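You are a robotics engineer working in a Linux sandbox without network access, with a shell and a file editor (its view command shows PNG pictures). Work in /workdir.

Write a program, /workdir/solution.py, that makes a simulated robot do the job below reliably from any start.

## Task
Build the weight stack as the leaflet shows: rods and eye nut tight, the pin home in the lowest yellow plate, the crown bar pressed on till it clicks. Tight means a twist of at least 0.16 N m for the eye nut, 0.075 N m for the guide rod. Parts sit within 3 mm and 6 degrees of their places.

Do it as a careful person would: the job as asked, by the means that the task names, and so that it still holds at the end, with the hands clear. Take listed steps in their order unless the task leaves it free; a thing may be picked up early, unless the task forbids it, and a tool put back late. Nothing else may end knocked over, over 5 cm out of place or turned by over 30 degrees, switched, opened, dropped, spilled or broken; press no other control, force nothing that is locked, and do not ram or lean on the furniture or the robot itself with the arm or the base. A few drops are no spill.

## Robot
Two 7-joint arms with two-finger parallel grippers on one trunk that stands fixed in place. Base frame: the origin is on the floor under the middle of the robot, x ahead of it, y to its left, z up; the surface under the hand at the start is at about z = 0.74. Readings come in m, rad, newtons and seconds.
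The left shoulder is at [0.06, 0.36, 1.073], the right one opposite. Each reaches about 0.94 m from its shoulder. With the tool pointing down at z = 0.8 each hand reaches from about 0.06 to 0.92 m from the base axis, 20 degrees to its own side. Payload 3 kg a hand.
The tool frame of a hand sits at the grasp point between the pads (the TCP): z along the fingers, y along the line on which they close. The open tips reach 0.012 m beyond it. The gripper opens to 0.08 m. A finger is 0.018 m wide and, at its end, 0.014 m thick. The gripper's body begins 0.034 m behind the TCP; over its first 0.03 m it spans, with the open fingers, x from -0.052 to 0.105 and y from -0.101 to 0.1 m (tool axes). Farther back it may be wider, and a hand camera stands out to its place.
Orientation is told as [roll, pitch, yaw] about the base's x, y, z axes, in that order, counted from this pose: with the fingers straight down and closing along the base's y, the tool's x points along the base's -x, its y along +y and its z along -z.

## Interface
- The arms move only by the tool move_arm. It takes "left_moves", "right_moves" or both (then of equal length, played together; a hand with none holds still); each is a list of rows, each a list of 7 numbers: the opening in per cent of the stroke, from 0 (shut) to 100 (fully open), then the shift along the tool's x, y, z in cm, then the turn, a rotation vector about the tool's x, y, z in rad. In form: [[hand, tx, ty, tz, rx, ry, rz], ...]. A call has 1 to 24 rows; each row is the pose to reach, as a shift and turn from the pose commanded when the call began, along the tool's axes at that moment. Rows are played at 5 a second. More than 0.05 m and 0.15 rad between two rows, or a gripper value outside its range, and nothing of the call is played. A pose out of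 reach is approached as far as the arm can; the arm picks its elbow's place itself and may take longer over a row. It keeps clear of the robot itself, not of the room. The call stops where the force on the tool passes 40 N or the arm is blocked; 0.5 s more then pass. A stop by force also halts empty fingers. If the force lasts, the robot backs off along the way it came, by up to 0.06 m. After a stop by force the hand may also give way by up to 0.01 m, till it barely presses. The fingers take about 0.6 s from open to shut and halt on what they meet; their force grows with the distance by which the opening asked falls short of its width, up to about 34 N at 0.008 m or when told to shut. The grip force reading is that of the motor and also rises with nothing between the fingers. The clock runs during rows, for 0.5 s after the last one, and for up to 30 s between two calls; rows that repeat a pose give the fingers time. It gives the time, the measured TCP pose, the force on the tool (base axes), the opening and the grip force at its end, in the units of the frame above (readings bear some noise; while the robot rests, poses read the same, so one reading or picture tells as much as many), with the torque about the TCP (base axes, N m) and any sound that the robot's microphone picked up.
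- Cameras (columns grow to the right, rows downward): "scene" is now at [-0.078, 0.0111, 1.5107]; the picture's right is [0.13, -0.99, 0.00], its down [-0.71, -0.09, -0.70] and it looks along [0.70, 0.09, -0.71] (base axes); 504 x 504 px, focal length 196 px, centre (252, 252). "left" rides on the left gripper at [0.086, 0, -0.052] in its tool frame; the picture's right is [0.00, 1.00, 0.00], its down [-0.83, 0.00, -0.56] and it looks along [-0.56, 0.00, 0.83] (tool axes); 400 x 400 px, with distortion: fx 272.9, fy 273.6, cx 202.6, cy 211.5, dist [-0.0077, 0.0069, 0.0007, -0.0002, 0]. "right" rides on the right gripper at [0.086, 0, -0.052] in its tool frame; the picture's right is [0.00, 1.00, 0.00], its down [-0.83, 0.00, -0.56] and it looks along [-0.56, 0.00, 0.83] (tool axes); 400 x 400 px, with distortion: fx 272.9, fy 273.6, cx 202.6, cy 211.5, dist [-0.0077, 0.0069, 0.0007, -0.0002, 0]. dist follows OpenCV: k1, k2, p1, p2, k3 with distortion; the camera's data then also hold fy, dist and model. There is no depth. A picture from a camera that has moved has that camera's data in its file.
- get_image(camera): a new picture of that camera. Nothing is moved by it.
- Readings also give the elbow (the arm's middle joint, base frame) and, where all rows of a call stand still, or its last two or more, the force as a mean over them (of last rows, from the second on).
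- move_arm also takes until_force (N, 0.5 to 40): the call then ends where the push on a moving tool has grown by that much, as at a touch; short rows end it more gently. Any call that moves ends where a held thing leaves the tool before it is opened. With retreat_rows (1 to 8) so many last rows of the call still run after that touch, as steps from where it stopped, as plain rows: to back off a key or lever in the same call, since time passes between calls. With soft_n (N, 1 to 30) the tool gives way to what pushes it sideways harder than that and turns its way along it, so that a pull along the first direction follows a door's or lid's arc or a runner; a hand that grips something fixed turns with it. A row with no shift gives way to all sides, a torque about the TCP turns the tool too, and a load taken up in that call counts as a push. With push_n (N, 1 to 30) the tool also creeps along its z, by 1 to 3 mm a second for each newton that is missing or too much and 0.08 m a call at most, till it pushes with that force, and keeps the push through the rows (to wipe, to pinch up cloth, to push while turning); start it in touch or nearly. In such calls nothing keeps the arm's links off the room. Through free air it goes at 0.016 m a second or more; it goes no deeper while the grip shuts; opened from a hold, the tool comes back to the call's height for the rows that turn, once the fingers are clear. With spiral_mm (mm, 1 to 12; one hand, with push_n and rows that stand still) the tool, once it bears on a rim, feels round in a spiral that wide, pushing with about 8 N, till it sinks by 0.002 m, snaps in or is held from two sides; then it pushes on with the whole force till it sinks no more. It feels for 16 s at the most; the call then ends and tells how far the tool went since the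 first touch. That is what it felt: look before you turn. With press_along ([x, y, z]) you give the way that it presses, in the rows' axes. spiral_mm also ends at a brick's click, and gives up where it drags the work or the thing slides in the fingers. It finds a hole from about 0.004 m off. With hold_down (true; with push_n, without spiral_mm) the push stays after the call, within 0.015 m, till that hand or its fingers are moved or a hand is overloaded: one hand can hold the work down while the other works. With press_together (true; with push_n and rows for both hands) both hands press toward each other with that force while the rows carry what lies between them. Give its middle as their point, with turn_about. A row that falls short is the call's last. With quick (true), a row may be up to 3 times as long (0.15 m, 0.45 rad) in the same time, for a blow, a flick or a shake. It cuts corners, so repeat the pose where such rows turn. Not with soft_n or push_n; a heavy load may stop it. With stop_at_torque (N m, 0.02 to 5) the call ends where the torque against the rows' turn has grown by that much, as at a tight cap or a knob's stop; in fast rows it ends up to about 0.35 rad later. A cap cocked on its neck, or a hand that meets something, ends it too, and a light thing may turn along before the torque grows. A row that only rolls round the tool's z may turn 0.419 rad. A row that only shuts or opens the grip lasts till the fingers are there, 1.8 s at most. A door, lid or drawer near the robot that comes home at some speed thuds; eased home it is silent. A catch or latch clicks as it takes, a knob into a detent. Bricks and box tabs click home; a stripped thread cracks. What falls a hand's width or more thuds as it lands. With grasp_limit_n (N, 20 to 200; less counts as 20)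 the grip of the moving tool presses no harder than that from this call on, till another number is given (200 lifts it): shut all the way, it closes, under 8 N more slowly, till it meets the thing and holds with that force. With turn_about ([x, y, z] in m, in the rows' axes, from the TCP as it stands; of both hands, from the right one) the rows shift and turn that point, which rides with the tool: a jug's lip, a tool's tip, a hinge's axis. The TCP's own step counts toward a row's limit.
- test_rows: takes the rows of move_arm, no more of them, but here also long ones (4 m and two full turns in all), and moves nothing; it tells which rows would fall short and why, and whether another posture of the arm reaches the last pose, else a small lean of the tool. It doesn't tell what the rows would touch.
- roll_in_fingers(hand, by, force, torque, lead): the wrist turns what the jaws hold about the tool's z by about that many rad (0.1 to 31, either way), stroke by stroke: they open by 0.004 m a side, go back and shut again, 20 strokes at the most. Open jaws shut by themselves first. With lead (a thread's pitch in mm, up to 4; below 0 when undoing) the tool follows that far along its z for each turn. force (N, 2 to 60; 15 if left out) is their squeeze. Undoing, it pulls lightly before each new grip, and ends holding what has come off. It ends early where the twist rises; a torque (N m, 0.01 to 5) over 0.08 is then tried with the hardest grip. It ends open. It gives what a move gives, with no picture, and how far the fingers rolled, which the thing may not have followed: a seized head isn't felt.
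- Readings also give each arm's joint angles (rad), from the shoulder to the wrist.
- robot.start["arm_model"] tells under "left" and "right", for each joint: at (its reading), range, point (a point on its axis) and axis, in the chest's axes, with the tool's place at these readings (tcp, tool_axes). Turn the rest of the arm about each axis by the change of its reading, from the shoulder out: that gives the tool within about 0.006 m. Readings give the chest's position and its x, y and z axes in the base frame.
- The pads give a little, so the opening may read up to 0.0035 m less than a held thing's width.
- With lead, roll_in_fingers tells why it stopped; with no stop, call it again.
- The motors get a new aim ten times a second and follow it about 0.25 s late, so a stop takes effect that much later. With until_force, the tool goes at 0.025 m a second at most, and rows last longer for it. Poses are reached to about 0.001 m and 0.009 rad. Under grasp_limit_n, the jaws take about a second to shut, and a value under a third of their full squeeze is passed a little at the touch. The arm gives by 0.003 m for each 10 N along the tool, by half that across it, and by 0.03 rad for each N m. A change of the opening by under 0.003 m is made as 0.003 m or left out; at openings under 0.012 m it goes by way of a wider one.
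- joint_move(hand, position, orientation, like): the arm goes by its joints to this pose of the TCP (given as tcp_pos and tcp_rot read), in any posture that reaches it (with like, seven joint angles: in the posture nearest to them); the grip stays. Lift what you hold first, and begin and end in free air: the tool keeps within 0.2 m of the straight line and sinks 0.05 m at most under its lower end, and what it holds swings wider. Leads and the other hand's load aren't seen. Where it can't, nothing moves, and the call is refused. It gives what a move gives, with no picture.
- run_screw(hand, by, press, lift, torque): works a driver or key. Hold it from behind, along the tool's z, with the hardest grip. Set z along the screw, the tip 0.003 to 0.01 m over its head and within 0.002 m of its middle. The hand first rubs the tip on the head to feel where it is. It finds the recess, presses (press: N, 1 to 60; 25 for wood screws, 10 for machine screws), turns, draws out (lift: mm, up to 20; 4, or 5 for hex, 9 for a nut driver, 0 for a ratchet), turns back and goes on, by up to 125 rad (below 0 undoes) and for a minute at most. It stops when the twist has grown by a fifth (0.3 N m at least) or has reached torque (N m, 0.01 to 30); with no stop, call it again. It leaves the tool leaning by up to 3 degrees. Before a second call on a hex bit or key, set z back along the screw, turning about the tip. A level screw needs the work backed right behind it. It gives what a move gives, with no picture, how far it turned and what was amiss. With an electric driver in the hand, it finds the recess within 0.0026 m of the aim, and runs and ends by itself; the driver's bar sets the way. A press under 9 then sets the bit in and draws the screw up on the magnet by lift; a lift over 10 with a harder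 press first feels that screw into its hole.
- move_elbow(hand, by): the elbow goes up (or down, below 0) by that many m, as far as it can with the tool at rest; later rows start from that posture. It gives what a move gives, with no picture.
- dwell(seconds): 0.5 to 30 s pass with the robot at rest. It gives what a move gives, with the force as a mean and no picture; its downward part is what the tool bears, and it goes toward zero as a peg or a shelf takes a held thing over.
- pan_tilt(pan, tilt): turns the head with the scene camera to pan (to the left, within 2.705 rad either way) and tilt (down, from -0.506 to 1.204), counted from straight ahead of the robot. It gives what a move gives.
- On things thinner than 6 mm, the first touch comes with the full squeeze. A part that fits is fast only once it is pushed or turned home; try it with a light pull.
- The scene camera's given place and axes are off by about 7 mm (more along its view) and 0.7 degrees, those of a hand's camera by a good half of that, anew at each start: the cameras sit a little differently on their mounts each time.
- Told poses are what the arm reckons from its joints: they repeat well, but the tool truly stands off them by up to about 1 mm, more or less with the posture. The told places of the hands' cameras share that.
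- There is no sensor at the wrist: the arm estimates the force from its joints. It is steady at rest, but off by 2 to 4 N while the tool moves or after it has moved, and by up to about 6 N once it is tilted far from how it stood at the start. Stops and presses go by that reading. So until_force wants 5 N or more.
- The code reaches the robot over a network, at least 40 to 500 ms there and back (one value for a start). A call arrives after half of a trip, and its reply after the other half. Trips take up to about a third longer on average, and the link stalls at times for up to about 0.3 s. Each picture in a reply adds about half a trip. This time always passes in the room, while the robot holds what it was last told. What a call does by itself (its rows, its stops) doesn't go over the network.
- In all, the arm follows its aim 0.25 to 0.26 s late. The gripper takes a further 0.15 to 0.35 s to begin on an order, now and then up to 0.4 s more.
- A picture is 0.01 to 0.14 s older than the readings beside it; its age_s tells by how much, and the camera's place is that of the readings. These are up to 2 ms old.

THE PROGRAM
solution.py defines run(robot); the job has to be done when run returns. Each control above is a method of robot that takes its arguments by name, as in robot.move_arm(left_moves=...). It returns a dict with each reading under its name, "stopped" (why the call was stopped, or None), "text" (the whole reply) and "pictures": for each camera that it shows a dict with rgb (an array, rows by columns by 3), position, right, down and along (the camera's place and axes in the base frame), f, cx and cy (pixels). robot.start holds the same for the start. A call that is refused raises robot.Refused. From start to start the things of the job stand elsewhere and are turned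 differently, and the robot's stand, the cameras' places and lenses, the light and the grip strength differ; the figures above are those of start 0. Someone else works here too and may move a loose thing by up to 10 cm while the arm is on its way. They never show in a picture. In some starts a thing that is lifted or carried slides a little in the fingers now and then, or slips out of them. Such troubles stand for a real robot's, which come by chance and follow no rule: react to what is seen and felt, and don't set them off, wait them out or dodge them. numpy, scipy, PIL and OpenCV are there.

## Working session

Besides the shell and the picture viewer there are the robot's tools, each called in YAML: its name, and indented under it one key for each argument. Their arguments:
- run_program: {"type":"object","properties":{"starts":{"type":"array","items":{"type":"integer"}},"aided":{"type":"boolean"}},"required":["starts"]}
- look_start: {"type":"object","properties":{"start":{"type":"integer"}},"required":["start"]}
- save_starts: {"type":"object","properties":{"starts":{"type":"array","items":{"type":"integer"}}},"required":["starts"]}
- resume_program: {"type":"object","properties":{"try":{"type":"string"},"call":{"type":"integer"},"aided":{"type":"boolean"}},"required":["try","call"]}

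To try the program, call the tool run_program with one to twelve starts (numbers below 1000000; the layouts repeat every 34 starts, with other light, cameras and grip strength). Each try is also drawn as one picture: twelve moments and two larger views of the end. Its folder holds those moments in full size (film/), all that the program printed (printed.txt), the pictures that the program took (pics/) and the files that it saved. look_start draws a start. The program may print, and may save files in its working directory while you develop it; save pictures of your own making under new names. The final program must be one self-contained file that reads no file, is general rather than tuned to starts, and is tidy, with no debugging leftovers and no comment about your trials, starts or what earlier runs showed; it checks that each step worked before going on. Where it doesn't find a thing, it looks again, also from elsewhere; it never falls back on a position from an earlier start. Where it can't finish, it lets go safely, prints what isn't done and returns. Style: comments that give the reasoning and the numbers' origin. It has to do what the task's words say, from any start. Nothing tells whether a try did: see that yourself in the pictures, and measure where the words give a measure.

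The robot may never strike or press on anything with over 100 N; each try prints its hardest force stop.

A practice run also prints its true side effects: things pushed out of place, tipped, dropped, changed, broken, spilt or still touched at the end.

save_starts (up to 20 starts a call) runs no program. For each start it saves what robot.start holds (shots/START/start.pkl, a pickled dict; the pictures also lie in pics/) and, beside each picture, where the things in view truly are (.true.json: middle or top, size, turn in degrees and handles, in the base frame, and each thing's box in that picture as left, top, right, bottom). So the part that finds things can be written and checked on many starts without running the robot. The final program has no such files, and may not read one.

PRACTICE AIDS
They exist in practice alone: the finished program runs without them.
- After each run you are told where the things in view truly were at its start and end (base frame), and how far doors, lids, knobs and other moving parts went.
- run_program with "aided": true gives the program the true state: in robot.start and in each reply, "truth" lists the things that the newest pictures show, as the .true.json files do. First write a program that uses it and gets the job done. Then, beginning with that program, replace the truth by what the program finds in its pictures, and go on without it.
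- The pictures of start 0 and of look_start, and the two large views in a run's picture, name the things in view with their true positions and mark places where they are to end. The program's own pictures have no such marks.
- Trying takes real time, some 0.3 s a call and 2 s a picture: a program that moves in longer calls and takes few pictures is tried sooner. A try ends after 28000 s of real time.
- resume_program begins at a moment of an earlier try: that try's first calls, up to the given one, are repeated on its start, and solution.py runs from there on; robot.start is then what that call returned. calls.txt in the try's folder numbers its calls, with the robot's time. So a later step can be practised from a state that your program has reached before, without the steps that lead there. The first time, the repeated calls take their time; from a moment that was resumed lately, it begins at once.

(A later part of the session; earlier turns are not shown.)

```bash
cd /workdir; cat src/g_finding.py
```

```text
# ----------------------------------------------------------------------------------------------
# Finding things: colour classes on a map seen from above, then the edge fit
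# ----------------------------------------------------------------------------------------------
OTHER, RED, YELLOW, GREEN, BLUE, DARK, PALE, GREY = range(8)
CELL = 0.003
AREA = (0.18, 1.11, -0.72, 0.81)  # x and y limits of the map: all that the arms can reach


def tones(rgb):
    """Log red over green, log blue over green, and log brightness: light shifts only the last."""
    log = np.log(rgb + 8)
    return np.stack([log[..., 0] - log[..., 1], log[..., 2] - log[..., 1], log.mean(-1)], -1)


def wood_tint(views):
    """The table's tint in one camera: the commonest warm tint in its pictures."""
    tints = np.vstack([tones(v.img[::4, ::4]).reshape(-1, 3)[:, :2] for v in views])
    tint = np.array([0.11, -0.19])
    for width in (0.12, 0.08, 0.05, 0.04):
        tint = np.median(tints[np.linalg.norm(tints - tint, axis=1) < width], axis=0)
    return tint


def rise(x, a, b):
    return np.clip((x - a) / (b - a), 0, 1)


def classes(view):
    """How far each pixel belongs to each class, 0 to 1.

    Against the wood, which keeps its tint within 0.05 in sun and shade, grey parts lie at
    (-0.11, 0.2), red at (0.75, 0.1), yellow at (0.05, -0.75) and green at (-0.6, -0.3).
    """
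    if view.classes is None:
        t = tones(view.img)
        u, v, light = t[..., 0] - view.wood[0], t[..., 1] - view.wood[1], t[..., 2]
        odd = rise(np.hypot(u, v), 0.07, 0.13)
        odd[(view.img[..., 0] > 245) & (np.abs(u) < 0.2) & (np.abs(v) < 0.11)] = 0  # wood in full sun
        wood = cv2.resize(np.dstack([(1 - odd) * light, 1 - odd]), (50, 50), interpolation=cv2.INTER_AREA)
        wood = cv2.GaussianBlur(wood, (0, 0), 3) + 0.02 * wood.mean((0, 1)) + 1e-6
        light = light - cv2.resize(wood[..., 0] / wood[..., 1], light.shape[::-1])
        plain = rise(np.hypot(u + 0.08, v - 0.15), 0.32, 0.22)
        dark = plain * rise(light, -0.35, -0.7)
        maps = [np.maximum(odd, rise(light, -0.6, -0.9)),
                rise(u, 0.2, 0.4) * rise(v, -0.2, -0.05),
                rise(v, -0.2, -0.4) * rise(np.abs(u), 0.3, 0.2),
                rise(u, -0.2, -0.35) * rise(v, 0.05, -0.08),
                rise(v, 0.4, 0.6) * rise(v + u, 0.05, 0.2),
                dark, plain * odd * rise(light, -0.15, 0.1), plain * np.maximum(odd, dark)]
        view.classes = np.dstack(maps).astype(np.float32)
    return view.classes


def shadow_of(view, solids):
    """Where the solids are in the picture, with a margin."""
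    mask = np.zeros(view.rgb.shape[:2], np.uint8)
    for solid in solids:
        corners = apply(solid.T, CORNERS * (solid.half + 2 * MM))
        if ((corners - view.eye) @ view.cam[:3, 2]).min() > 0.005:
            cv2.fillConvexPoly(mask, cv2.convexHull(view.project(corners).astype(np.int32)), 1)
    return mask > 0


def clear_sight(view, solids):
    """1 where the picture is free of the camera's own fingers and of the given solids."""
    return np.float32(~shadow_of(view, view.fingers() + list(solids)))


class Map:
    """The colour classes on the level z, averaged over the views that see each cell."""

    def __init__(self, views, z, area=AREA, solids=()):
        self.corner = np.array(area[::2])
        xs, ys = np.arange(area[0], area[1], CELL), np.arange(area[2], area[3], CELL)
        self.points = np.stack(np.meshgrid(xs, ys, [z], indexing="ij"), -1)[:, :, 0]
        total = np.zeros((len(xs), len(ys), 8), np.float32)
        weights = np.zeros((len(xs), len(ys)), np.float32)
        for view in views:
            sight = self.points - view.eye
            near = sight @ view.cam[:3, 2] > 0.68 * np.linalg.norm(sight, axis=-1)
            if not near.any():
                continue
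            uv = view.project(self.points[near])
            # Steep views count most: they show the least of a thing's sides and shadow.
            weight = view.inside(uv) * view.sample(uv, clear_sight(view, solids)) * unit(sight[near])[:, 2] ** 4
            total[near] += view.sample(uv, classes(view)) * weight[:, None]
            weights[near] += weight
        self.seen = weights > 0.02
        self.share = total / np.maximum(weights, 0.02)[..., None]

    def covered(self, things, margin):
        """The cells within margin of the things' outlines."""
        mask = np.zeros(self.seen.shape, np.uint8)
        for solid in (s for thing in things for s in thing.solids()):
            corners = self.cell(apply(solid.T, CORNERS * (solid.half + margin)))
            cv2.fillConvexPoly(mask, cv2.convexHull(corners[:, ::-1].astype(np.int32)), 1)
        return mask > 0

    def cell(self, points):
        return np.round((np.asarray(points)[..., :2] - self.corner) / CELL).astype(int)

    def bars(self, layer, size, count, least):
        """Poses where a rectangle of that size is full of the layer and its surround is not."""
        n = int(np.hypot(*size[:2]) / 2 / CELL) + 5
        grid = np.stack(np.meshgrid(*[np.arange(-n, n + 1) * CELL] * 2, indexing="ij"), -1)
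        yaws, scores = np.arange(36) * np.pi / 36, []
        for yaw in yaws:
            out = (np.abs(grid @ rot(yaw * EZ)[:2, :2]) - np.array(size[:2]) / 2).max(-1)
            inner, outer = rise(out, CELL / 2, -CELL / 2), rise(np.abs(out - 0.008), 0.006, 0.003)
            scores.append(cv2.filter2D(layer, -1, inner / inner.sum() - 0.7 * outer / outer.sum()))
        best, found = np.max(scores, axis=0), []
        while len(found) < count and best.max() > least:
            i, j = np.unravel_index(best.argmax(), best.shape)
            found.append(flat(*self.points[i, j], yaws[np.argmax([s[i, j] for s in scores])]))
            taken = np.abs(apply(inv(found[-1]), self.points))[..., :2] < np.array(size[:2]) * (0.75, 0.8)
            best[taken.all(-1)] = 0
        return found

    def spots(self, layer, radius, count, least, surround=0.7):
        """Places where a disc of that radius is full of the layer and its surround is not."""
        n = int(radius / CELL) + 5
        out = np.hypot(*np.meshgrid(*[np.arange(-n, n + 1) * CELL] * 2)) - radius
        inner, outer = rise(out, CELL / 2, -CELL / 2), rise(np.abs(out - 0.009), 0.005, 0.003)
        score, found = cv2.filter2D(layer, -1, inner / inner.sum() - surround * outer / outer.sum()), []
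        while len(found) < count and score.max() > least:
            found.append(self.points[np.unravel_index(score.argmax(), score.shape)])
            score[np.linalg.norm(self.points - found[-1], axis=-1) < 1.8 * radius] = 0
        return found


def best_views(views, p, count=3, solids=()):
    """The nearest views that show the place p."""
    around = p + 0.02 * np.array([[0, 0, 0], EX, -EX, EY, -EY])
    return sorted((v for v in views if v.sees(around, solids).sum() >= 3), key=lambda v: norm(v.eye - p))[:count]


def solids_of(things):
    return [s for thing in things for s in thing.solids()]


def find_base(views):
    """The large grey plate with a yellow stripe along one side; the stripe tells its front."""
    chart = Map(views, TABLE + BASE.size[2])
    yellow = cv2.dilate(chart.share[..., YELLOW], np.ones((7, 7)))
    stripe = line((-0.09, -0.052, 0), (0.09, -0.052, 0), 20)[:, :3]

    def striped(T):
        i, j = np.clip(chart.cell(apply(T, stripe)), 0, np.array(yellow.shape) - 1).T
        return np.median(yellow[i, j])

    poses = [T @ shift(z=-BASE.size[2] / 2) @ turn(z=a)
             for T in chart.bars(chart.share[..., GREY], BASE.size, 4, 0.3) for a in (0, np.pi)]
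    return max((T for T in poses if striped(T) > 0.08), key=striped, default=None)


def find_fixture(views, part, height, size):
    """A tall thing on the table, by the grey face of that size at that height."""
    chart, best = Map(views, TABLE + height), Fit(None)
    for T in chart.bars(chart.share[..., GREY], size, 25, 0.15):
        near = best_views(views, T[:3, 3], 4)
        if near:
            T = search(part, shift(z=-height) @ T, near[0],
                       {0: span(0.009, 0.0015), 1: span(0.012, 0.0015), 5: span(0.09, 0.045)})[0]
            best = max(best, fit(part, T, near, ON_TABLE), key=lambda f: f.share)
        if best.share > 0.6:
            break
    return best.T if best.share > 0.45 else None


ON_TABLE = np.array([0.005, 0.005, 0, 0, 0, 0.1])  # what is unknown of a thing that lies flat


class Kind:
    """A kind of part: its model, colour class, height when lying, and how it is gripped.

    `tilts` are rotation vectors for the ways in which it may lie after a fall.
    """

    def __init__(self, name, part, colour, count, height, width, tilts, squeeze=0.0):
        self.name, self.part, self.colour, self.count = name, part, colour, count
        self.height, self.width, self.tilts, self.squeeze = height, width, tilts, squeeze
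        self.unknown = ON_TABLE * (1, 1, 1, 1, 1, part is not BUFFER)
        self.unknown_askew = np.array([0.006] * 3 + [0.1 * (part is not PIN), 0.1, 0.1 * (part not in (BUFFER, ROD))])


BAR_TILTS = [(0, 0, 0), (0, 0.13, 0), (0, 0.3, 0), (0.45, 0, 0), (np.pi / 2, 0, 0)]
KINDS = {k.name: k for k in (
    Kind("red", PLATE, RED, 4, 0.006, 0.036, BAR_TILTS),
    Kind("yellow", PLATE, YELLOW, 3, 0.006, 0.036, BAR_TILTS),
    Kind("green", PLATE, GREEN, 3, 0.006, 0.036, BAR_TILTS),
    Kind("crown", CROWN, PALE, 1, 0.006, 0.032, BAR_TILTS),
    # A buffer is rubber: jaws set 3.5 mm under its width hold it with 5 N and leave its hole round.
    Kind("buffer", BUFFER, DARK, 4, 0.007, 0.030, [(0, 0, 0), (0.5, 0, 0), (np.pi / 2, 0, 0)], 0.0265),
    Kind("pin", PIN, BLUE, 1, 0.0105, 0.021, [(0, a, 0) for a in (0, 0.2, -0.3, -np.pi / 2)]),
    Kind("nut", NUT, OTHER, 1, 0.0115, 0.020, [rotvec(T) for T in NUT_RESTS]),
    Kind("rod", ROD, GREY, 2, 0.006, 0.012, [(0, np.pi / 2 - a, 0) for a in (0, 0.07, 0.14)]),
    Kind("head", HEAD, GREY, 1, 0.018, 0.012, [(1.475, 0, 0), rotvec(TRIPOD)]))}


def guesses(chart, kind, free):
    """For each blob of the kind's colour and size on the free cells, the poses that it may have."""
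    layer, z = chart.share[..., kind.colour] * free, TABLE + kind.height
    if isinstance(kind.part, Bar):
        layer = layer + 0.3 * ~chart.seen * cv2.dilate(layer, np.ones((21, 21)))
        return [[flat(*T[:2, 3], z, yaw_of(T))] for T in chart.bars(layer, kind.part.size, kind.count + 2, 0.2)]
    if kind.part is BUFFER:
        return [[flat(*p[:2], z)] for p in chart.spots(layer, 0.014, kind.count + 3, 0.25)]
    return [[flat(*p[:2], z, a) for a in np.arange(16) * np.pi / 8] for p in chart.spots(layer, 0.011, 3, 0.15)]


def strangeness(view, kind, known):
    """How far each pixel shows something of this kind's colour that the known things do not account for."""
    tinted = kind.colour in (RED, YELLOW, GREEN, BLUE)
    layer = classes(view)[..., kind.colour if tinted or kind.colour == DARK else GREY].copy()
    for base in (t for t in known if t.part is BASE and not tinted):
        on_base, light = shadow_of(view, base.solids()), tones(view.img)[..., 2]
        if on_base.any():
            lighter = light[on_base] - np.median(light[on_base])
            layer[on_base] *= rise(-lighter if kind.colour == DARK else np.abs(lighter), 0.15, 0.45)
    alike = [t for t in known if t.kind in (kind.name, "clutter") or not (tinted or t.part in (PLATE, BASE) or t.kind == "wall")]
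    layer[shadow_of(view, view.fingers() + solids_of(alike))] = 0.3  # there it may be, or not
    return layer


def nut_near(views, p, solids=(), base=None):
    """The nut's pose near p, and how well its outline there parts steel from the wood, or from the base.

    Polished steel is full of false edges, so the outline is placed first and the edges only refine it.
    """
    balls = np.vstack([circle(RING_AT * EZ, 0.013, 24, EX, EZ)[:, :4] * (1, 1, 1, 0) + (0, 0, 0, 0.003)]
                      + [circle(z * EZ, 0.006, 8)[:, :4] * (1, 1, 1, 0) + (0, 0, 0, 0.004) for z in (-0.003, 0.003)])
    sheet = np.array(list(itertools.product(span(0.03, 0.002), repeat=2)))
    steps = np.array([(x, y, 0) for x in span(0.016, 0.002) for y in span(0.016, 0.002)])
    layers = [strangeness(v, KINDS["nut"], [base]) if base else (classes(v)[..., GREY] + classes(v)[..., PALE]) / 2 for v in views]
    layers = [cv2.GaussianBlur(layer, (0, 0), 1) for layer in layers]

    def outline_scores(T, steps):
        total = 0
        for view, layer in zip(views, layers):
            middle = apply(T, 0.016 * EZ)
            scale = view.f[0] / ((middle - view.eye) @ view.cam[:3, 2])
            uv = view.project(middle) + sheet * scale
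            gap = np.linalg.norm(uv[:, None] - view.project(apply(T, balls[:, :3])), axis=-1) / scale
            gap = (gap - balls[:, 3]).min(1)
            moved = (view.project(middle + steps) - view.project(middle))[:, None]
            for cells, sign in ((gap < -0.5 * MM, 1), ((gap > 0.001) & (gap < 0.005), -1)):
                total = total + sign * view.sample(uv[cells] + moved, layer).mean(1)
        return total / len(views)

    trials = []
    for rest, yaw in itertools.product(NUT_RESTS, np.arange(24) * np.pi / 12):
        T = flat(*p[:2], base.top if base else TABLE, yaw) @ rest
        T[:2, 3] -= 0.015 * T[:2, 2]
        scores = outline_scores(T, steps)
        trials.append((scores.max(), pose(steps[scores.argmax()]) @ T @ inv(rest), rest))
    results = []
    for _, T, rest in sorted(trials, key=lambda t: -t[0])[:6]:
        f = close_fit(Group((NUT, rest)), T, views, (0.003, 0.003, 0.0007, 0, 0, 0.15), 0.003, solids)
        results.append(Fit(f.T @ rest, (f.share + outline_scores(f.T @ rest, np.zeros((1, 3)))[0]) / 2))
    return max(results, key=lambda f: f.share)


def find_loose(views, kinds, known, area=AREA):
    """The parts of these kinds that lie on the table apart from the known things, best first."""
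    tall = solids_of(t for t in known if t.top > TABLE + 0.03)
    chart = Map(views, TABLE + 0.011, area, tall)
    free = ~chart.covered(known, 0.004) & ~chart.covered([t for t in known if t.kind == "clutter"], 0.015)
    found = []
    for kind in kinds:
        fits = []
        if kind.part is NUT:
            spots = chart.spots(chart.share[..., OTHER] * free, 0.015, 5, 0.1)
            fits = [nut_near(near, p, tall) for p in spots if (near := best_views(views, p, 3, tall))]
        for poses in [] if kind.part is NUT else guesses(chart, kind, free):
            near = best_views(views, poses[0][:3, 3], 3, tall)
            scale = max(1, 0.25 / norm(near[0].eye - poses[0][:3, 3])) if near else 1
            rough = [fit(kind.part, T, near[:2], kind.unknown, (5 * scale, 3 * scale, 2), tall) for T in poses]
            fits.append(fit(kind.part, max(rough, key=lambda f: f.share).T, near, kind.unknown, (3, 2, 1.5), tall))
        new = []
        for f in sorted(fits, key=lambda f: -f.share):
            # True parts show 0.6 to 1 of their edges, look-alikes under 0.5.
            if f.share > (0.35 if kind.part is NUT else 0.55) and all(norm(f.T[:3, 3] - t.p) > 0.02 for t in new):
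                new.append(Thing(kind.name, kind.part, f.T))
                new[-1].share = f.share
        found += new[:kind.count]
        free &= ~chart.covered(new[:kind.count], 0.008)
    return found


def face_up(kind, T):
    """The same pose of a symmetric part with its z as far up as may be; dead flat if it nearly lies so."""
    if kind.part is PIN and abs(T[2, 0]) < 0.99:
        T = frame(T[:3, 3], EZ - T[2, 0] * T[:3, 0], T[:3, 0])
    elif kind.part in (PLATE, CROWN, BUFFER) and T[2, 2] < 0:
        T = T @ turn(x=np.pi)
    return T if Thing(kind.name, kind.part, T).askew else flat(*T[:2, 3], TABLE + kind.height, yaw_of(T))


def find_fallen(views, kind, known, area):
    """Parts of this kind that lie anyhow: propped up, on an edge, or on top of others. Best first.

    Space is filled in as far as all pictures show the part's colour there, and the part's
    shape is tried in that at each place, yaw and tilt. The edges then decide among the best.
    """
    cell, layer_height = 0.004, 0.006
    xs, ys = np.arange(area[0], area[1], cell), np.arange(area[2], area[3], cell)
    zs = np.arange(layer_height / 2, 0.13 if kind.part is HEAD else 0.066, layer_height)
    grid = np.stack(np.meshgrid(xs, ys, TABLE + zs, indexing="ij"), -1)
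    filled, count = np.zeros(grid.shape[:3], np.float32), np.zeros(grid.shape[:3], np.float32)
    for view in views:
        near = unit(grid[:, :, 0] - view.eye) @ view.cam[:3, 2] > 0.68
        if near.any():
            uv = view.project(grid[near])
            filled[near] += view.inside(uv) * np.sqrt(view.sample(uv, strangeness(view, kind, known)))
            count[near] += view.inside(uv)
    filled = ((filled + 0.1) / (count + 0.3)) ** 2

    model, trials = Thing(kind.name, kind.part, HERE), []
    middle = (model.skin[:, :3].min(0) + model.skin[:, :3].max(0)) / 2
    size = np.linalg.norm(model.skin[:, :3] - middle, axis=1).max()
    around = np.stack(np.meshgrid(*[span(size + 0.016, cell)] * 2, zs, indexing="ij"), -1)
    for tilt in kind.tilts:
        rest, own = turn(*tilt) @ pose(-middle), []
        points = model.at(rest).points()
        rest = shift(z=-(points[:, 2] - points[:, 3]).min()) @ rest
        for yaw in np.arange(0, 2 * np.pi, min(0.5, 0.011 / size)):
            gap = np.min([s.moved(turn(z=yaw) @ rest).distance(around) for s in model.bulk], axis=0)
            inner, outer = rise(gap, 0.001, -0.002), rise(np.abs(gap - 0.008), 0.004, 0.002)
            kernel = inner / inner.sum() - 0.6 * outer / outer.sum()
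            for lift in (0, 2, 3):  # on the table, on a plate, on the base
                score = sum(cv2.filter2D(filled[..., k + lift], -1, kernel[..., k])
                            for k in range(len(zs) - lift) if kernel[..., k].any())
                i, j = np.unravel_index(score.argmax(), score.shape)
                own.append((score[i, j], flat(xs[i], ys[j], TABLE + lift * layer_height, yaw) @ rest))
        trials += sorted(own, key=lambda t: -t[0])[:5]

    tall, found = solids_of(t for t in known if t.top > TABLE + 0.03), []
    for score, T in trials:
        near = best_views(views, apply(T, middle), 4, tall) if score > 0.12 else []
        if len(near) < 2:
            continue
        if kind.part is NUT:
            f = nut_near(near, apply(T, middle), tall, next(t for t in known if t.part is BASE))
        else:
            f = close_fit(Group((kind.part, pose(-middle))), T @ pose(middle), near, kind.unknown_askew, 0.006, tall)
            f.T = face_up(kind, f.T @ pose(-middle))
        thing = Thing(kind.name, kind.part, f.T)
        thing.share = f.share
        LOG("  fallen?", kind.name, score, f.share, f.count, apply(f.T, middle), f.T[2, :3])
        sunk = any(s.distance(apply(f.T, model.skin[:, :3])).min() < -0.004 for s in solids_of(known))
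        if f.share > (0.35 if kind.part is NUT else 0.5) and thing.points()[:, 2].min() > TABLE - 0.004 and not sunk:
            found.append(thing)
    return sorted(found, key=lambda t: -t.share)


class Clutter:
    """Things that are no part of the job, as upright blocks on their footprints."""

    def __init__(self, solids):
        self.solids = solids


def find_clutter(views, known):
    """The table's outline, and what stands on it besides the known things.

    The racks of the kit next door are 0.11 m tall. The leaflets, large and pale, lean back by 31
    degrees from their front edge and reach 0.27 m.
    """
    chart = Map(views, TABLE + 0.004, solids=solids_of(t for t in known if t.top > TABLE + 0.03))

    def opened(mask, n):
        return cv2.morphologyEx(mask.astype(np.uint8), cv2.MORPH_OPEN, np.ones((n, n)))

    def blobs(mask):
        return [c[:, 0, ::-1] * CELL + chart.corner
                for c in cv2.findContours(mask, cv2.RETR_EXTERNAL, cv2.CHAIN_APPROX_SIMPLE)[0]]

    # Rows of parts and bands of sunlight may cut the bare wood into several patches.
    wood = opened(chart.seen & (cv2.blur(chart.share[..., OTHER], (5, 5)) < 0.45), 15)
    outline = np.vstack([c for c in blobs(wood) if cv2.contourArea(c.astype(np.float32)) > 0.015])
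    low, high = outline.min(0), outline.max(0)
    on_table = ((chart.points[..., :2] > low + 0.02) & (chart.points[..., :2] < high - 0.02)).all(-1)
    taken = opened((chart.share[..., OTHER] > 0.55) & on_table & ~chart.covered(known, 0.012), 5)
    taken = opened(cv2.morphologyEx(taken, cv2.MORPH_CLOSE, np.ones((5, 5))), 15)
    things = []
    for blob in blobs(taken):
        (x, y), (a, b), degrees = cv2.minAreaRect(blob.astype(np.float32))
        yaw = wrap(np.radians(degrees), np.pi / 2)
        a, b = (a, b) if abs(wrap(np.radians(degrees) - yaw, np.pi)) < 0.1 else (b, a)
        T = flat(x, y, TABLE, yaw)
        inside = (np.abs(apply(inv(T), chart.points)[..., :2]) < (a / 2, b / 2)).all(-1)
        if x + a / 2 > high[0] - 0.06 and a > 0.08:
            solids = [box((0.1, b + 0.004, 0.31), (0.05, 0, 0.155)).moved(shift(x=-a / 2 - 0.003) @ turn(y=0.5))]
        else:
            solids = [box((a + 0.006, b + 0.006, 0.115), (0, 0, 0.0575))]
        things.append(Thing("clutter", Clutter(solids), T))
    things.append(Thing("wall", Clutter([box((MM, 1.5, 0.4), (0, 0, 0.2))]), flat(high[0], 0, TABLE)))
    return (low[0], high[0], low[1], high[1]), things
```

```bash
cd /workdir; cat src/h_planning.py
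```

```text
# ----------------------------------------------------------------------------------------------
# Choosing grips
# ----------------------------------------------------------------------------------------------
HOVER = 0.04
TIP_GAP = 2.5 * MM  # between the fingertips and the table: the arm is good to about 1.5 mm


def tip_drop(pitch):
    """How far the fingers' lowest corner lies under the TCP."""
    return 0.012 * np.cos(pitch) + 0.009 * abs(np.sin(pitch))


class Grip:
    """A tool pose on a part. A `fitting` grip serves to build the part in, others only to move it."""

    def __init__(self, T, openings, cost, fitting, up=EZ):
        self.T, self.openings, self.cost, self.fitting = T, openings, cost, fitting
        self.hover = pose(HOVER * up)  # from the grip to where the hand waits over it
        self.arm, self.opening, self.above = None, None, None


def ground_of(thing):
    """The frame, z up, of the surface on which a part lies, under the place where it is gripped."""
    if thing.part is NUT:
        return thing.T @ inv(NUT_RESTS[int(thing.T[2, 2] < 0.9)])
    if thing.part in (ROD, HEAD):  # the rod's middle, or the stem close by the head plate
        axis = thing.T[:3, 2]
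        return frame(thing.p - axis * (0.032 if thing.part is HEAD else ROD_LENGTH / 2), EZ - axis[2] * axis, axis) @ shift(z=-0.006)
    return thing.T @ shift(z=-KINDS[thing.kind].height)


def top_grips(thing):
    """The grips from above on an upright rod, head plate or nut."""
    # 24 mm down one rod the hand's body still clears the top of the other one in the holder.
    heights, opening, count = {ROD: ((-0.024,), 0.035, 8), HEAD: ((0.004, 0.009), 0.05, 2), NUT: ((RING_AT + 0.0175,), 0.018, 2)}[thing.part]
    return sorted((Grip(thing.T @ pose(z * EZ, rot(a * EZ) @ DOWN), (opening,), abs(np.sin(a)) + abs(z), True)
                   for z in heights for a in np.arange(count) * 2 * np.pi / count), key=lambda g: g.cost)


def grips(thing):
    """The grips on a loose part, best first.

    Leaning the hand gains reach (0.08 m at 30 degrees) and gets it out from under other things.
    """
    if thing.standing or thing.upended:
        return top_grips(thing) if thing.standing else []
    ground, width = ground_of(thing), KINDS[thing.kind].width
    pitches = (0, 0.15, -0.15, 0.3, -0.33, 0.45, 0.6, 0.75)
    out = []

    def add(x, y, yaw, pitch, cost, fitting, z=None, width=width):
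        cost += abs(pitch) + 2 * (not fitting)
        for higher in (0, 0.003) if thing.askew else (0,):
            T = ground @ tool_pose((x, y, higher + (z or TIP_GAP + tip_drop(pitch))), yaw, pitch)
            out.append(Grip(T, (width + 0.012, width + 0.006), cost + 100 * higher, fitting, ground[:3, 2]))
        if z is None and not thing.askew:
            # Wide open and to one side: the closing jaws then slide the part over to the middle.
            aside = (STROKE - width) / 2 - 0.003
            out.extend(Grip(T @ shift(y=y), (STROKE,), cost + 0.5, fitting) for y in (-aside, aside))

    for a, pitch in itertools.product((0, np.pi), pitches):
        if thing.part is BUFFER:
            for b in np.arange(8) * np.pi / 8:
                add(0, 0, a + b, pitch, 0.02 * abs(wrap(a + b + yaw_of(ground))), True)
        elif thing.part is PIN:
            add(-0.003, 0, a, pitch, 0, False)
        elif thing.part is NUT and thing.T[2, 2] > 0.9:
            add(0, 0, a, pitch, 0, pitch == 0, COLLAR + RING_AT + 0.0175, 0.006)
        elif thing.part is NUT:
            # By the collar, the camera on the side of the mouth: that leaves the ring to the other hand.
            add(0, 0.003, a - np.pi / 2, pitch, 0, a == 0 and -0.2 < pitch < 0.4)
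        elif thing.part is ROD:
            for x in (0, 0.02, -0.02, -0.04, 0.04, 0.07, -0.07):
                add(x, 0, a, pitch, 12 * abs(x), -0.05 < x < 0.03 and abs(pitch) < 0.4)
        elif thing.part is HEAD:
            # Leaning toward the stem's end, the hand leaves the plate's edge to the other one.
            for x in (0, -0.005):
                add(x, 0, a, pitch, 12 * abs(x) - 2 * abs(pitch), a == 0 and 0.1 < pitch < 0.4)
        else:
            for x in (0, 0.02, -0.02, 0.035, -0.035, 0.052, -0.052):
                add(x, 0, a, pitch, 12 * abs(x), x == 0 and abs(pitch) < 0.2)
    # The pin goes into the stack held far back, by a hand that leans back as far as its camera may over the table.
    for pitch in (-0.4, -0.33) if thing.part is PIN else ():
        add(-0.012, 0, 0, pitch, 2 * pitch, True)
    return sorted(out, key=lambda g: g.cost)


def plan_grip(arms, candidates, things, routed=True, least=0.0):
    """The first of the candidates that an arm can come down on, and get to from its home, clear of the things."""
    spaces = {arm: Space(arm, things + [arm.mate]) for arm in arms}
    for grip in candidates:
        for arm in sorted(arms, key=lambda arm: arm.chain.stretch(grip.T)):
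            space = spaces[arm]
            if arm.chain.stretch(grip.T) > 1 or arm.shuns(grip.T) or arm.shuns(grip.hover @ grip.T):
                continue
            for space.opening in grip.openings:
                if space.hand(grip.T) < least:
                    continue
                for q in arm.chain.postures(grip.T):
                    above = space.straight(q, grip.hover @ grip.T, least) if space.clearance(q) >= least else None
                    if above is not None and space.clearance(above) >= 0 and (not routed or space.route(arm.home_posture, above)):
                        grip.arm, grip.opening, grip.above = arm, space.opening, above
                        return grip
                break
    return None


def presses(arm, thing):
    """Tool poses that set the shut fingertips, or one open finger, on top of a part to drag it."""
    out, top = [], thing.top
    if thing.part is NUT:  # the finger would slide off its round collar, but it nests in the ring
        thing = thing.at(thing.T @ shift(z=RING_AT + 0.002))
        top = thing.p[2] + 0.003
    outward = np.arctan2(*(thing.p - arm.chain.points[1])[1::-1])
    places = (0, 0.028, -0.028, 0.055, -0.055) if isinstance(thing.part, Bar) else (0,)
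    leans = [(0, 0)] + list(itertools.product((0.15, 0.3, 0.45, 0.6, 0.8), (0, 0.5, -0.5, 1, -1, 1.6, -1.6)))
    for (lean, way), spin, finger in itertools.product(leans, np.arange(12) * np.pi / 6, (0, 1, -1)):
        R = rot((outward + way) * EZ) @ rot(-lean * EY) @ rot(spin * EZ) @ DOWN
        tips = CORNERS[1::2] * (0.009, 0.007 if finger else 0.014, 0.012) + finger * (STROKE / 2 + 0.007) * EY
        corners = tips @ R.T
        touching = corners[corners[:, 2] < corners[:, 2].min() + MM].mean(0)
        for x in places:
            T = pose(np.append(apply(thing.T, x * EX)[:2], top) - touching, R)
            if arm.chain.stretch(T) < 1:
                cost = 12 * abs(x) + 0.3 * lean + 0.1 * abs(way) + 0.1 * abs(np.sin(2 * spin)) + 0.2 * abs(finger)
                out.append(Grip(T, (STROKE * abs(finger),), cost, False))
                out[-1].along = x
    return out


def towed(T, along, step):
    """Where a part at T ends when its point `along` from the middle is dragged by `step`.

    A bar swings in like a trailer whose axle lies beyond its middle, at (length squared / 12) / along.
    """
    if along == 0:
        return pose(step) @ T
    hitch, axle = apply(T, along * EX) + step, apply(T, -(0.13 ** 2 / 12) / along * EX)
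    way = unit(hitch - axle) * np.sign(along)
    return frame(hitch - along * way, EZ, way)


def plan_drag(arms, thing, things, area):
    """A press on the part, and the tool's path to where a hand can grip the part.

    Where no press gets that far, the path ends with the part as near to the robot as may be.
    """
    if thing.askew:
        return None
    spaces = {arm: Space(arm, things + [arm.mate]) for arm in arms}
    around = spaces[arms[0]].points
    around = around[(around[:, 2] < thing.top + 0.01) & (np.linalg.norm(around[:, :3] - thing.p, axis=1) < 0.36)]
    known = {}

    def room(T):
        gaps = [(s.distance(around[:, :3]) - around[:, 3]).min(initial=1) for s in thing.at(T).solids()]
        return min(*gaps, T[0, 3] - area[0] - 0.05, area[1] - T[0, 3] - 0.05, T[1, 3] - area[2], area[3] - T[1, 3] - 0.05, 0.008)

    def grippable(T):
        key = round(T[0, 3] / 0.012), round(T[1, 3] / 0.012), round(yaw_of(T) / 0.2)
        if key not in known:
            known[key] = plan_grip(arms, grips(thing.at(T)), things + [thing.at(T)], False) is not None
        return known[key]

    def far(T):
        ends = apply(T, np.outer((-1, 1), 0.05 * EX) if isinstance(thing.part, Bar) else np.zeros((1, 3)))
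        return min(norm((end - arm.chain.points[1])[:2]) for arm in arms for end in ends)

    def paths(space, press):
        """Shortest first, the paths (tool pose, part pose) on which both stay clear."""
        queue = [(0, (0, 0), [(press.T, thing.T)], space.chain.inverse(press.T, press.above))]
        seen = {(0, 0)}
        while queue:
            length, node, path, q = heapq.heappop(queue)
            yield path
            for d in sorted(itertools.product((-1, 0, 1), repeat=2), key=norm):
                ahead, step = (node[0] + d[0], node[1] + d[1]), 0.015 * np.array([*d, 0])
                tool, part = pose(step) @ path[-1][0], towed(path[-1][1], press.along, step)
                if ahead in seen or length > 0.2 or room(part) < room(path[-1][1]):
                    continue
                seen.add(ahead)
                there = space.chain.inverse(tool, q) if space.chain.stretch(tool) < 1 and space.hand(tool) >= 0 else None
                if there is not None and space.clearance(there) >= 0:
                    heapq.heappush(queue, (length + norm(step), ahead, path + [(tool, part)], there))

    best, tried = (far(thing.T) - 0.015, None), 0
    for arm, press in sorted(((arm, g) for arm in arms for g in presses(arm, thing)), key=lambda c: c[1].cost):
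        spaces[arm].opening = press.openings[0]
        if spaces[arm].hand(shift(z=-0.004) @ press.T) < 0 or plan_grip([arm], [press], things) is None:
            continue
        for path in paths(spaces[arm], press):
            tried += 1
            if len(path) > 2 and grippable(path[-2][1]) and grippable(path[-1][1]):
                return press, path[1:], True
            if far(path[-1][1]) < best[0]:
                best = far(path[-1][1]), (press, path[1:], False)
        if tried > 1500:
            break
    return best[1]
```

```bash
cd /workdir; cat src/i_bench.py
```

```text
# ----------------------------------------------------------------------------------------------
# The bench: getting about, and knowing where things are
# ----------------------------------------------------------------------------------------------
class Hopeless(Exception):
    """The job cannot go on."""


def camera_pose(target, distance, zenith, yaw):
    """The tool pose whose camera shows the target a little below the middle, away from the fingers."""
    ahead = rot(yaw * EZ) @ EX
    eye = target + distance * (np.cos(zenith) * EZ - np.sin(zenith) * ahead)
    return frame(eye, np.sin(zenith + 0.1) * ahead - np.cos(zenith + 0.1) * EZ, cross(EZ, ahead)) @ inv(MOUNT)


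class Bench:
    def __init__(self, robot):
        self.left, self.right = self.arms = [Arm(robot, "left"), Arm(robot, "right")]
        for arm in self.arms:
            arm.mate = self.other(arm).bare(self.other(arm).home_posture)
        self.things, self.base = [], None
        self.kit = AREA  # this kit's share of the table
        self.vacant = []  # places where a close look did not show the part that was thought to be there

    def other(self, arm):
        return self.right if arm is self.left else self.left

    def all(self, *kinds):
        return [t for t in self.things if t.kind in kinds]

    def built(self, *kinds):
        return [t for t in self.all(*kinds or KINDS) if t.built]

    def around(self, *but):
        """All that is known to stand or lie anywhere, but for these things and what the hands hold."""
        gone = [*but, self.left.thing, self.right.thing]
        return [t for t in self.things if t not in gone and (t.lost is None or t.standing)]

    def loose(self, *kinds):
        return [t for t in self.around() if t.kind in (kinds or KINDS) and not t.entered]

    def lying(self):
        """The loose parts that are in no fixture, so that a hand may move them out of the way."""
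        return [t for t in self.loose() if not t.standing]

    def fixed(self):
        lying = self.lying()
        return [t for t in self.around() if t not in lying]

    def space(self, arm, *but):
        return Space(arm, self.around(*but) + [self.other(arm)], max(arm.opening, arm.grip), arm.load)

    # ---- getting about

    def follow(self, arm, way, T):
        try:
            arm.play(thinned(arm.aim, way + [T]) + [T])
        except Trouble:
            if "left the tool" not in arm.text:
                arm.failures.append(T)
            raise

    def reach(self, arm, targets, twists=(0,)):
        """Travel to the first of the targets to which there is a clear way; None if there is none."""
        space = self.space(arm)
        for T in targets:
            if arm.shuns(T) or arm.chain.stretch(T) > 1 or space.hand(T) < 0:
                continue
            for q in (q for q in arm.chain.postures(T, twists) if space.clearance(q) >= 0):
                way = space.route(arm.q, q)
                if way is None and space.route(arm.home_posture, q):
                    self.park(arm)
                    way = space.route(arm.q, q)
                if way is not None:
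                    self.follow(arm, way, T)
                    return T
        return None

    def travel(self, arm, *targets, **options):
        T = self.reach(arm, targets, **options)
        if T is None:
            raise Trouble(f"no clear way for the {arm.side} arm")
        return T

    def back_off(self, arm):
        """Get the arm out of a corner, feeling its way, by the straight move that leaves it the most room."""
        space, back = self.space(arm), -arm.aim[:3, 2]
        inward = unit((arm.chain.points[1] - arm.aim[:3, 3]) * (1, 1, 0))
        ways = unit([back, EZ, inward, back + EZ, inward + EZ, cross(EZ, inward), cross(inward, EZ)])
        now, moves = min(0, space.clearance(arm.q)), []
        for length, way in itertools.product((0.05, 0.12), ways):
            q = space.straight(arm.q, pose(length * way) @ arm.T, now - 0.004)
            if q is not None:
                moves.append((bool(space.route(q, arm.home_posture)), space.clearance(q), length * way))
        LOG("back off", arm.side, now, [m[:2] for m in moves])
        arm.by(max(moves, key=lambda m: m[:2])[2] if moves else 0.03 * back, until_force=12)

    def park(self, *arms):
        for arm in arms:
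            arm.leave()
            for _ in range(5):
                if apart(arm.aim, arm.home) < 0.01:
                    break
                way = self.space(arm).route(arm.q, arm.home_posture)
                self.follow(arm, way, arm.home) if way else self.back_off(arm)
            else:
                raise Trouble(f"the {arm.side} arm finds no way home")
            # The robot picks its elbow's place itself, and over many moves that wanders off.
            if np.abs(arm.q - arm.home_posture).max() > 0.25 and not (arm.thing and arm.thing.part in (ROD, HEAD)):
                arm.swing_home()

    def look_at(self, arm, target, distance, zeniths, yaws, solids=(), through=()):
        """A picture of the target from the first of these directions with a clear sight, or None."""
        solids = list(solids) + solids_of(t for t in self.around() if t.top > target[2] + 0.02 and t not in through
                                          and min(s.distance(target) for s in t.solids()) > 0.01)

        def clear(T):
            eye = (T @ MOUNT)[:3, 3]
            return not any(s.hides(eye, target[None], 0.004)[0] for s in solids)

        arm.grip = arm.grip if arm.thing else STROKE
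        poses = (camera_pose(target, distance * k, z, y) for k in (1, 1.35) for y in yaws for z in zeniths)
        return None if self.reach(arm, filter(clear, poses)) is None else arm.look()

    def free_arms(self, p):
        """The arms whose hands are empty, the nearer to p first."""
        return sorted((arm for arm in self.arms if not arm.thing), key=lambda arm: norm(p - arm.chain.points[1]))

    def look_round(self, p, distance, count):
        """Pictures of the place p from a few sides."""
        views = []
        for arm in self.free_arms(p):
            outward = np.arctan2(*(p - arm.chain.points[1])[1::-1])
            for turns in ((0, 0.3, -0.3), (-0.9, -1.3, -0.6), (0.9, 1.3, 0.6)):
                if len(views) < count:
                    self.park(self.other(arm))
                    view = self.look_at(arm, p, distance, (0.55, 0.3, 0.8), outward + np.array(turns))
                    views += [view] if view else []
        return views

    # ---- knowing where things are

    def overview(self, ahead=0.0):
        """Pictures of all that the hands can reach, in two rows, from above the tallest thing."""
        views = []
        for arm, ys in ((self.left, (0.66, 0.47, 0.28, 0.09)), (self.right, (-0.54, -0.39, -0.24, -0.07))):
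            self.park(*self.arms)
            arm.grip, own = STROKE, []
            for x, pitch, row in ((0.49, 0.3, ys), (0.73, 0.15, ys[::-1])):
                for y in np.array(row) + ahead:
                    drawn_in = 0.25 * max(0, abs(y - arm.sign * 0.36) - 0.15)
                    arm.go(tool_pose((x - drawn_in, y, 1.07), 0, pitch), hold=2)
                    own.append(arm.look())
            arm.wood = wood_tint(own) if arm.wood is None else arm.wood
            for view in own:
                view.wood, view.arm = arm.wood, arm
            views += own
        self.park(*self.arms)
        return views

    def calibrate_cameras(self, base):
        """Learn each camera's mount on the base plate, and make both arms agree on where that is."""
        middle, found = base[:3, 3], []
        for arm in self.arms:
            over, views = tool_pose((middle[0] - 0.1, middle[1], 1.08)), []
            arm.go(over)
            for yaw, zenith, distance in ((0, 0.3, 0.3), (-1.6, 0.55, 0.26), (-0.9, 0.9, 0.3),
                                          (0, 0.75, 0.22), (0.5, 0.3, 0.26), (1.0, 0.75, 0.28)):
                T = camera_pose(middle, distance, zenith, yaw * arm.sign)
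                if arm.chain.postures(T):
                    arm.go(T, hold=2)
                    views.append(arm.look())
            arm.go(over)
            self.park(arm)
            found.append(calibrate(views, base))
        if any(f is None or f[1].share < 0.7 for f in found):
            return None
        common = between(found[0][1].T, found[1][1].T, 0.5)
        for arm, (fix, own) in zip(self.arms, found):
            arm.fix, arm.bias = fix, common[:3, 3] - own.T[:3, 3]
            arm.T, arm.aim = pose(arm.bias) @ arm.T, pose(arm.bias) @ arm.aim
        return common

    def survey(self):
        for arm in self.arms:
            arm.go(shift(z=1.08 - arm.T[2, 3]) @ arm.T)
        views = []
        for aside in (0, -0.07, 0.06):
            views += self.overview(aside)
            if self.base is None:
                rough = find_base(views)
                T = None if rough is None else self.calibrate_cameras(rough)
                if T is None:
                    continue
                self.base = Thing("base", BASE, T)
                for view in views:
                    view.cam = pose(view.arm.bias) @ view.told @ view.arm.fix
            stand = find_fixture(views, FULL_STAND, 0.143, (0.130, 0.036))
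            holder = find_fixture(views, FULL_HOLDER, 0.060, (0.100, 0.036))
            if stand is not None and holder is not None:
                break
        else:
            raise Hopeless("the base plate, the rods or the head plate cannot be found")
        self.things = [self.base, Thing("stand", STAND, stand), Thing("head", HEAD, stand @ PERCHED),
                       Thing("holder", HOLDER, holder)] + [Thing("rod", ROD, holder @ T) for T in RACKED]
        parts = find_loose(views, [k for k in KINDS.values() if k.part not in (NUT, ROD, HEAD)], self.things)
        table, clutter = find_clutter(views, self.things + parts)
        self.things += parts + clutter
        # The kit's own share of the table ends a little beyond its two fixtures.
        self.kit = (table[0] + 0.02, table[1] - 0.06, stand[1, 3] - 0.13, table[3] - 0.02)
        self.things += find_loose(views, [KINDS["nut"]], self.things, self.kit)

    def restock(self, views, area, kinds):
        """Take on what the pictures show of the parts that are missing."""
        area = (max(area[0], self.kit[0] - 0.02), min(area[1], self.kit[1] + 0.04),
                max(area[2], self.kit[2] - 0.1), min(area[3], self.kit[3] + 0.02))
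        for kind in (KINDS[k] for k in kinds if len(self.all(k)) < KINDS[k].count):
            known, wanted, new = self.around(), kind.count - len(self.all(kind.name)), []
            found = [] if kind.part in (ROD, HEAD) else find_loose(views, [kind], known, area)
            # A part that shows few of its edges as if it lay flat may well lie otherwise.
            sure = [t for t in found if t.share > (0.45 if kind.part is NUT else 0.8)]
            if len(sure) < wanted:
                found += find_fallen(views, kind, known + sure, area)
            for t in sorted(found, key=lambda t: (t not in sure, -t.share)):
                phantom = sum(k is kind and norm(p - t.p) < 0.015 for k, p in self.vacant) > 1
                middles = [u.points()[:, :3].mean(0) for u in [t] + new]
                if len(new) < wanted and not phantom and all(norm(m - middles[0]) > 0.025 for m in middles[1:]):
                    LOG("found", t.kind, t.share, t.p, t.T[2, :3])
                    new.append(t)
            self.things += new
            for rod in new if kind.part is ROD else []:
                self.find_stud(rod)

    def resurvey(self, aside=0.0):
        """Forget where the loose parts lay, and find them afresh."""
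        views, lying = self.overview(aside), self.lying()
        self.things = [t for t in self.things if t not in lying]
        self.restock(views, AREA, KINDS)

    def find_stud(self, rod):
        """Both ends of a rod are 8 mm thick, but the thread is dull: half as bright as the shaft, the spigot all of it."""
        shines = []
        for end, inward in ((0, -1), (-ROD_LENGTH, 1)):
            views = self.look_round(apply(rod.T, end * EZ), 0.14, 2)
            T = close_fit(ROD, rod.T, views, KINDS["rod"].unknown_askew, 0.003).T if views else rod.T

            def brightness(view, a, b):
                aside = unit(cross(T[:3, 2], view.eye - rod.p))
                axis = apply(T, np.outer(end + inward * np.linspace(a, b, 8), EZ))
                return view.sample(view.project(axis[:, None] + np.outer(span(0.002, 0.001), aside))).mean()

            shines.append(np.mean([brightness(v, 0.003, 0.009) / brightness(v, 0.016, 0.028) for v in views] or [0.78]))
        LOG("stud", shines)
        if shines[0] < shines[1]:
            rod.T = rod.T @ shift(z=-ROD_LENGTH) @ turn(x=np.pi)

    def still_stands(self, thing):
        """Whether a rod or the head plate has dropped back to where it was taken from."""
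        views, solids = self.look_round(thing.p - 0.04 * EZ, 0.24, 2), solids_of(self.around(thing))
        turns = np.arange(12) * np.pi / 12 if thing.part is HEAD else [0]
        fits = [close_fit(thing.part, thing.T @ turn(z=a), views, (0.003, 0.003, 0.003, 0.02, 0.02, 0.1 * (thing.part is HEAD)), 0.005, solids)
                for a in turns if views]
        f = max(fits, key=lambda f: f.share, default=Fit(None))
        LOG("still stands", thing.kind, f.share)
        thing.T = f.T if f.share > 0.55 else thing.T
        return f.share > 0.55

    def seek(self, thing):
        """The part is not where it was: look round that place, then over the whole table."""
        p = np.append((thing.p if thing.lost is None else thing.lost)[:2], TABLE)
        stands = thing.standing and not thing.built and self.still_stands(thing)
        views = [] if stands else self.look_round(p, 0.3, 3)
        thing.lost = None
        if not stands:
            self.things.remove(thing)
            count, far = len(self.all(thing.kind)), 0.3 if thing.part is ROD else 0.2
            self.restock(views, (p[0] - far, p[0] + far, p[1] - far, p[1] + far), [thing.kind])
            if len(self.all(thing.kind)) == count:
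                self.resurvey()

    def confirm(self, thing, views):
        """Put the part's pose right from near pictures; False if they do not show it there."""
        solids, kind = solids_of(t for t in self.around(thing) if norm(t.p - thing.p) < 0.3), KINDS[thing.kind]
        if thing.part is NUT:
            f = nut_near(views, apply(thing.T, 0.015 * EZ), solids, self.base if thing.askew else None)
        elif thing.askew:
            middle = pose(thing.skin[:, :3].mean(0))
            f = close_fit(Group((thing.part, inv(middle))), thing.T @ middle, views, kind.unknown_askew, 0.004, solids)
            f.T = face_up(kind, f.T @ inv(middle))
        else:
            T = search(thing.part, thing.T, views[0], {0: span(0.005, MM), 1: span(0.005, MM)}, solids)[0]
            f = max((close_fit(thing.part, P, views, kind.unknown, 0.002, solids) for P in (thing.T, T)), key=lambda f: f.share)
        LOG("confirm", thing.kind, f.share, (f.T[:3, 3] - thing.p) * 1000)
        latest = Match(thing.part, f.T, views[-1], 1.5, solids)
        if f.share < (0.4 if thing.part in (NUT, ROD, HEAD) else 0.5) or latest.hits < 0.25 * latest.total:
            self.vacant.append((kind, thing.p))
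            return False
        thing.T = f.T
        return True

    def follow_base(self):
        """The base plate lies loose. If it has been pushed, all that is on it has gone with it."""
        views = self.look_round(self.base.p, 0.28, 2)
        on_it = [t for t in self.things if t.entered]
        solids = solids_of(self.around(self.base))
        grid = {0: span(0.012, 0.0015), 1: span(0.012, 0.0015), 5: span(0.09, 0.015)}
        starts = [self.base.T] + [search(BASE, self.base.T, v, grid, solids)[0] for v in views]
        f = max((fit(BASE, T, views, ON_TABLE, (3, 2, 1.5), solids) for T in starts), key=lambda f: f.share)
        LOG("follow base", f.share, (f.T[:3, 3] - self.base.p) * 1000, yaw_of(f.T) - yaw_of(self.base.T))
        if f.share > 0.6 and apart(f.T, self.base.T) > 0.0012:
            moved = f.T @ inv(self.base.T)
            for thing in on_it + [self.base]:
                thing.T = moved @ thing.T
```

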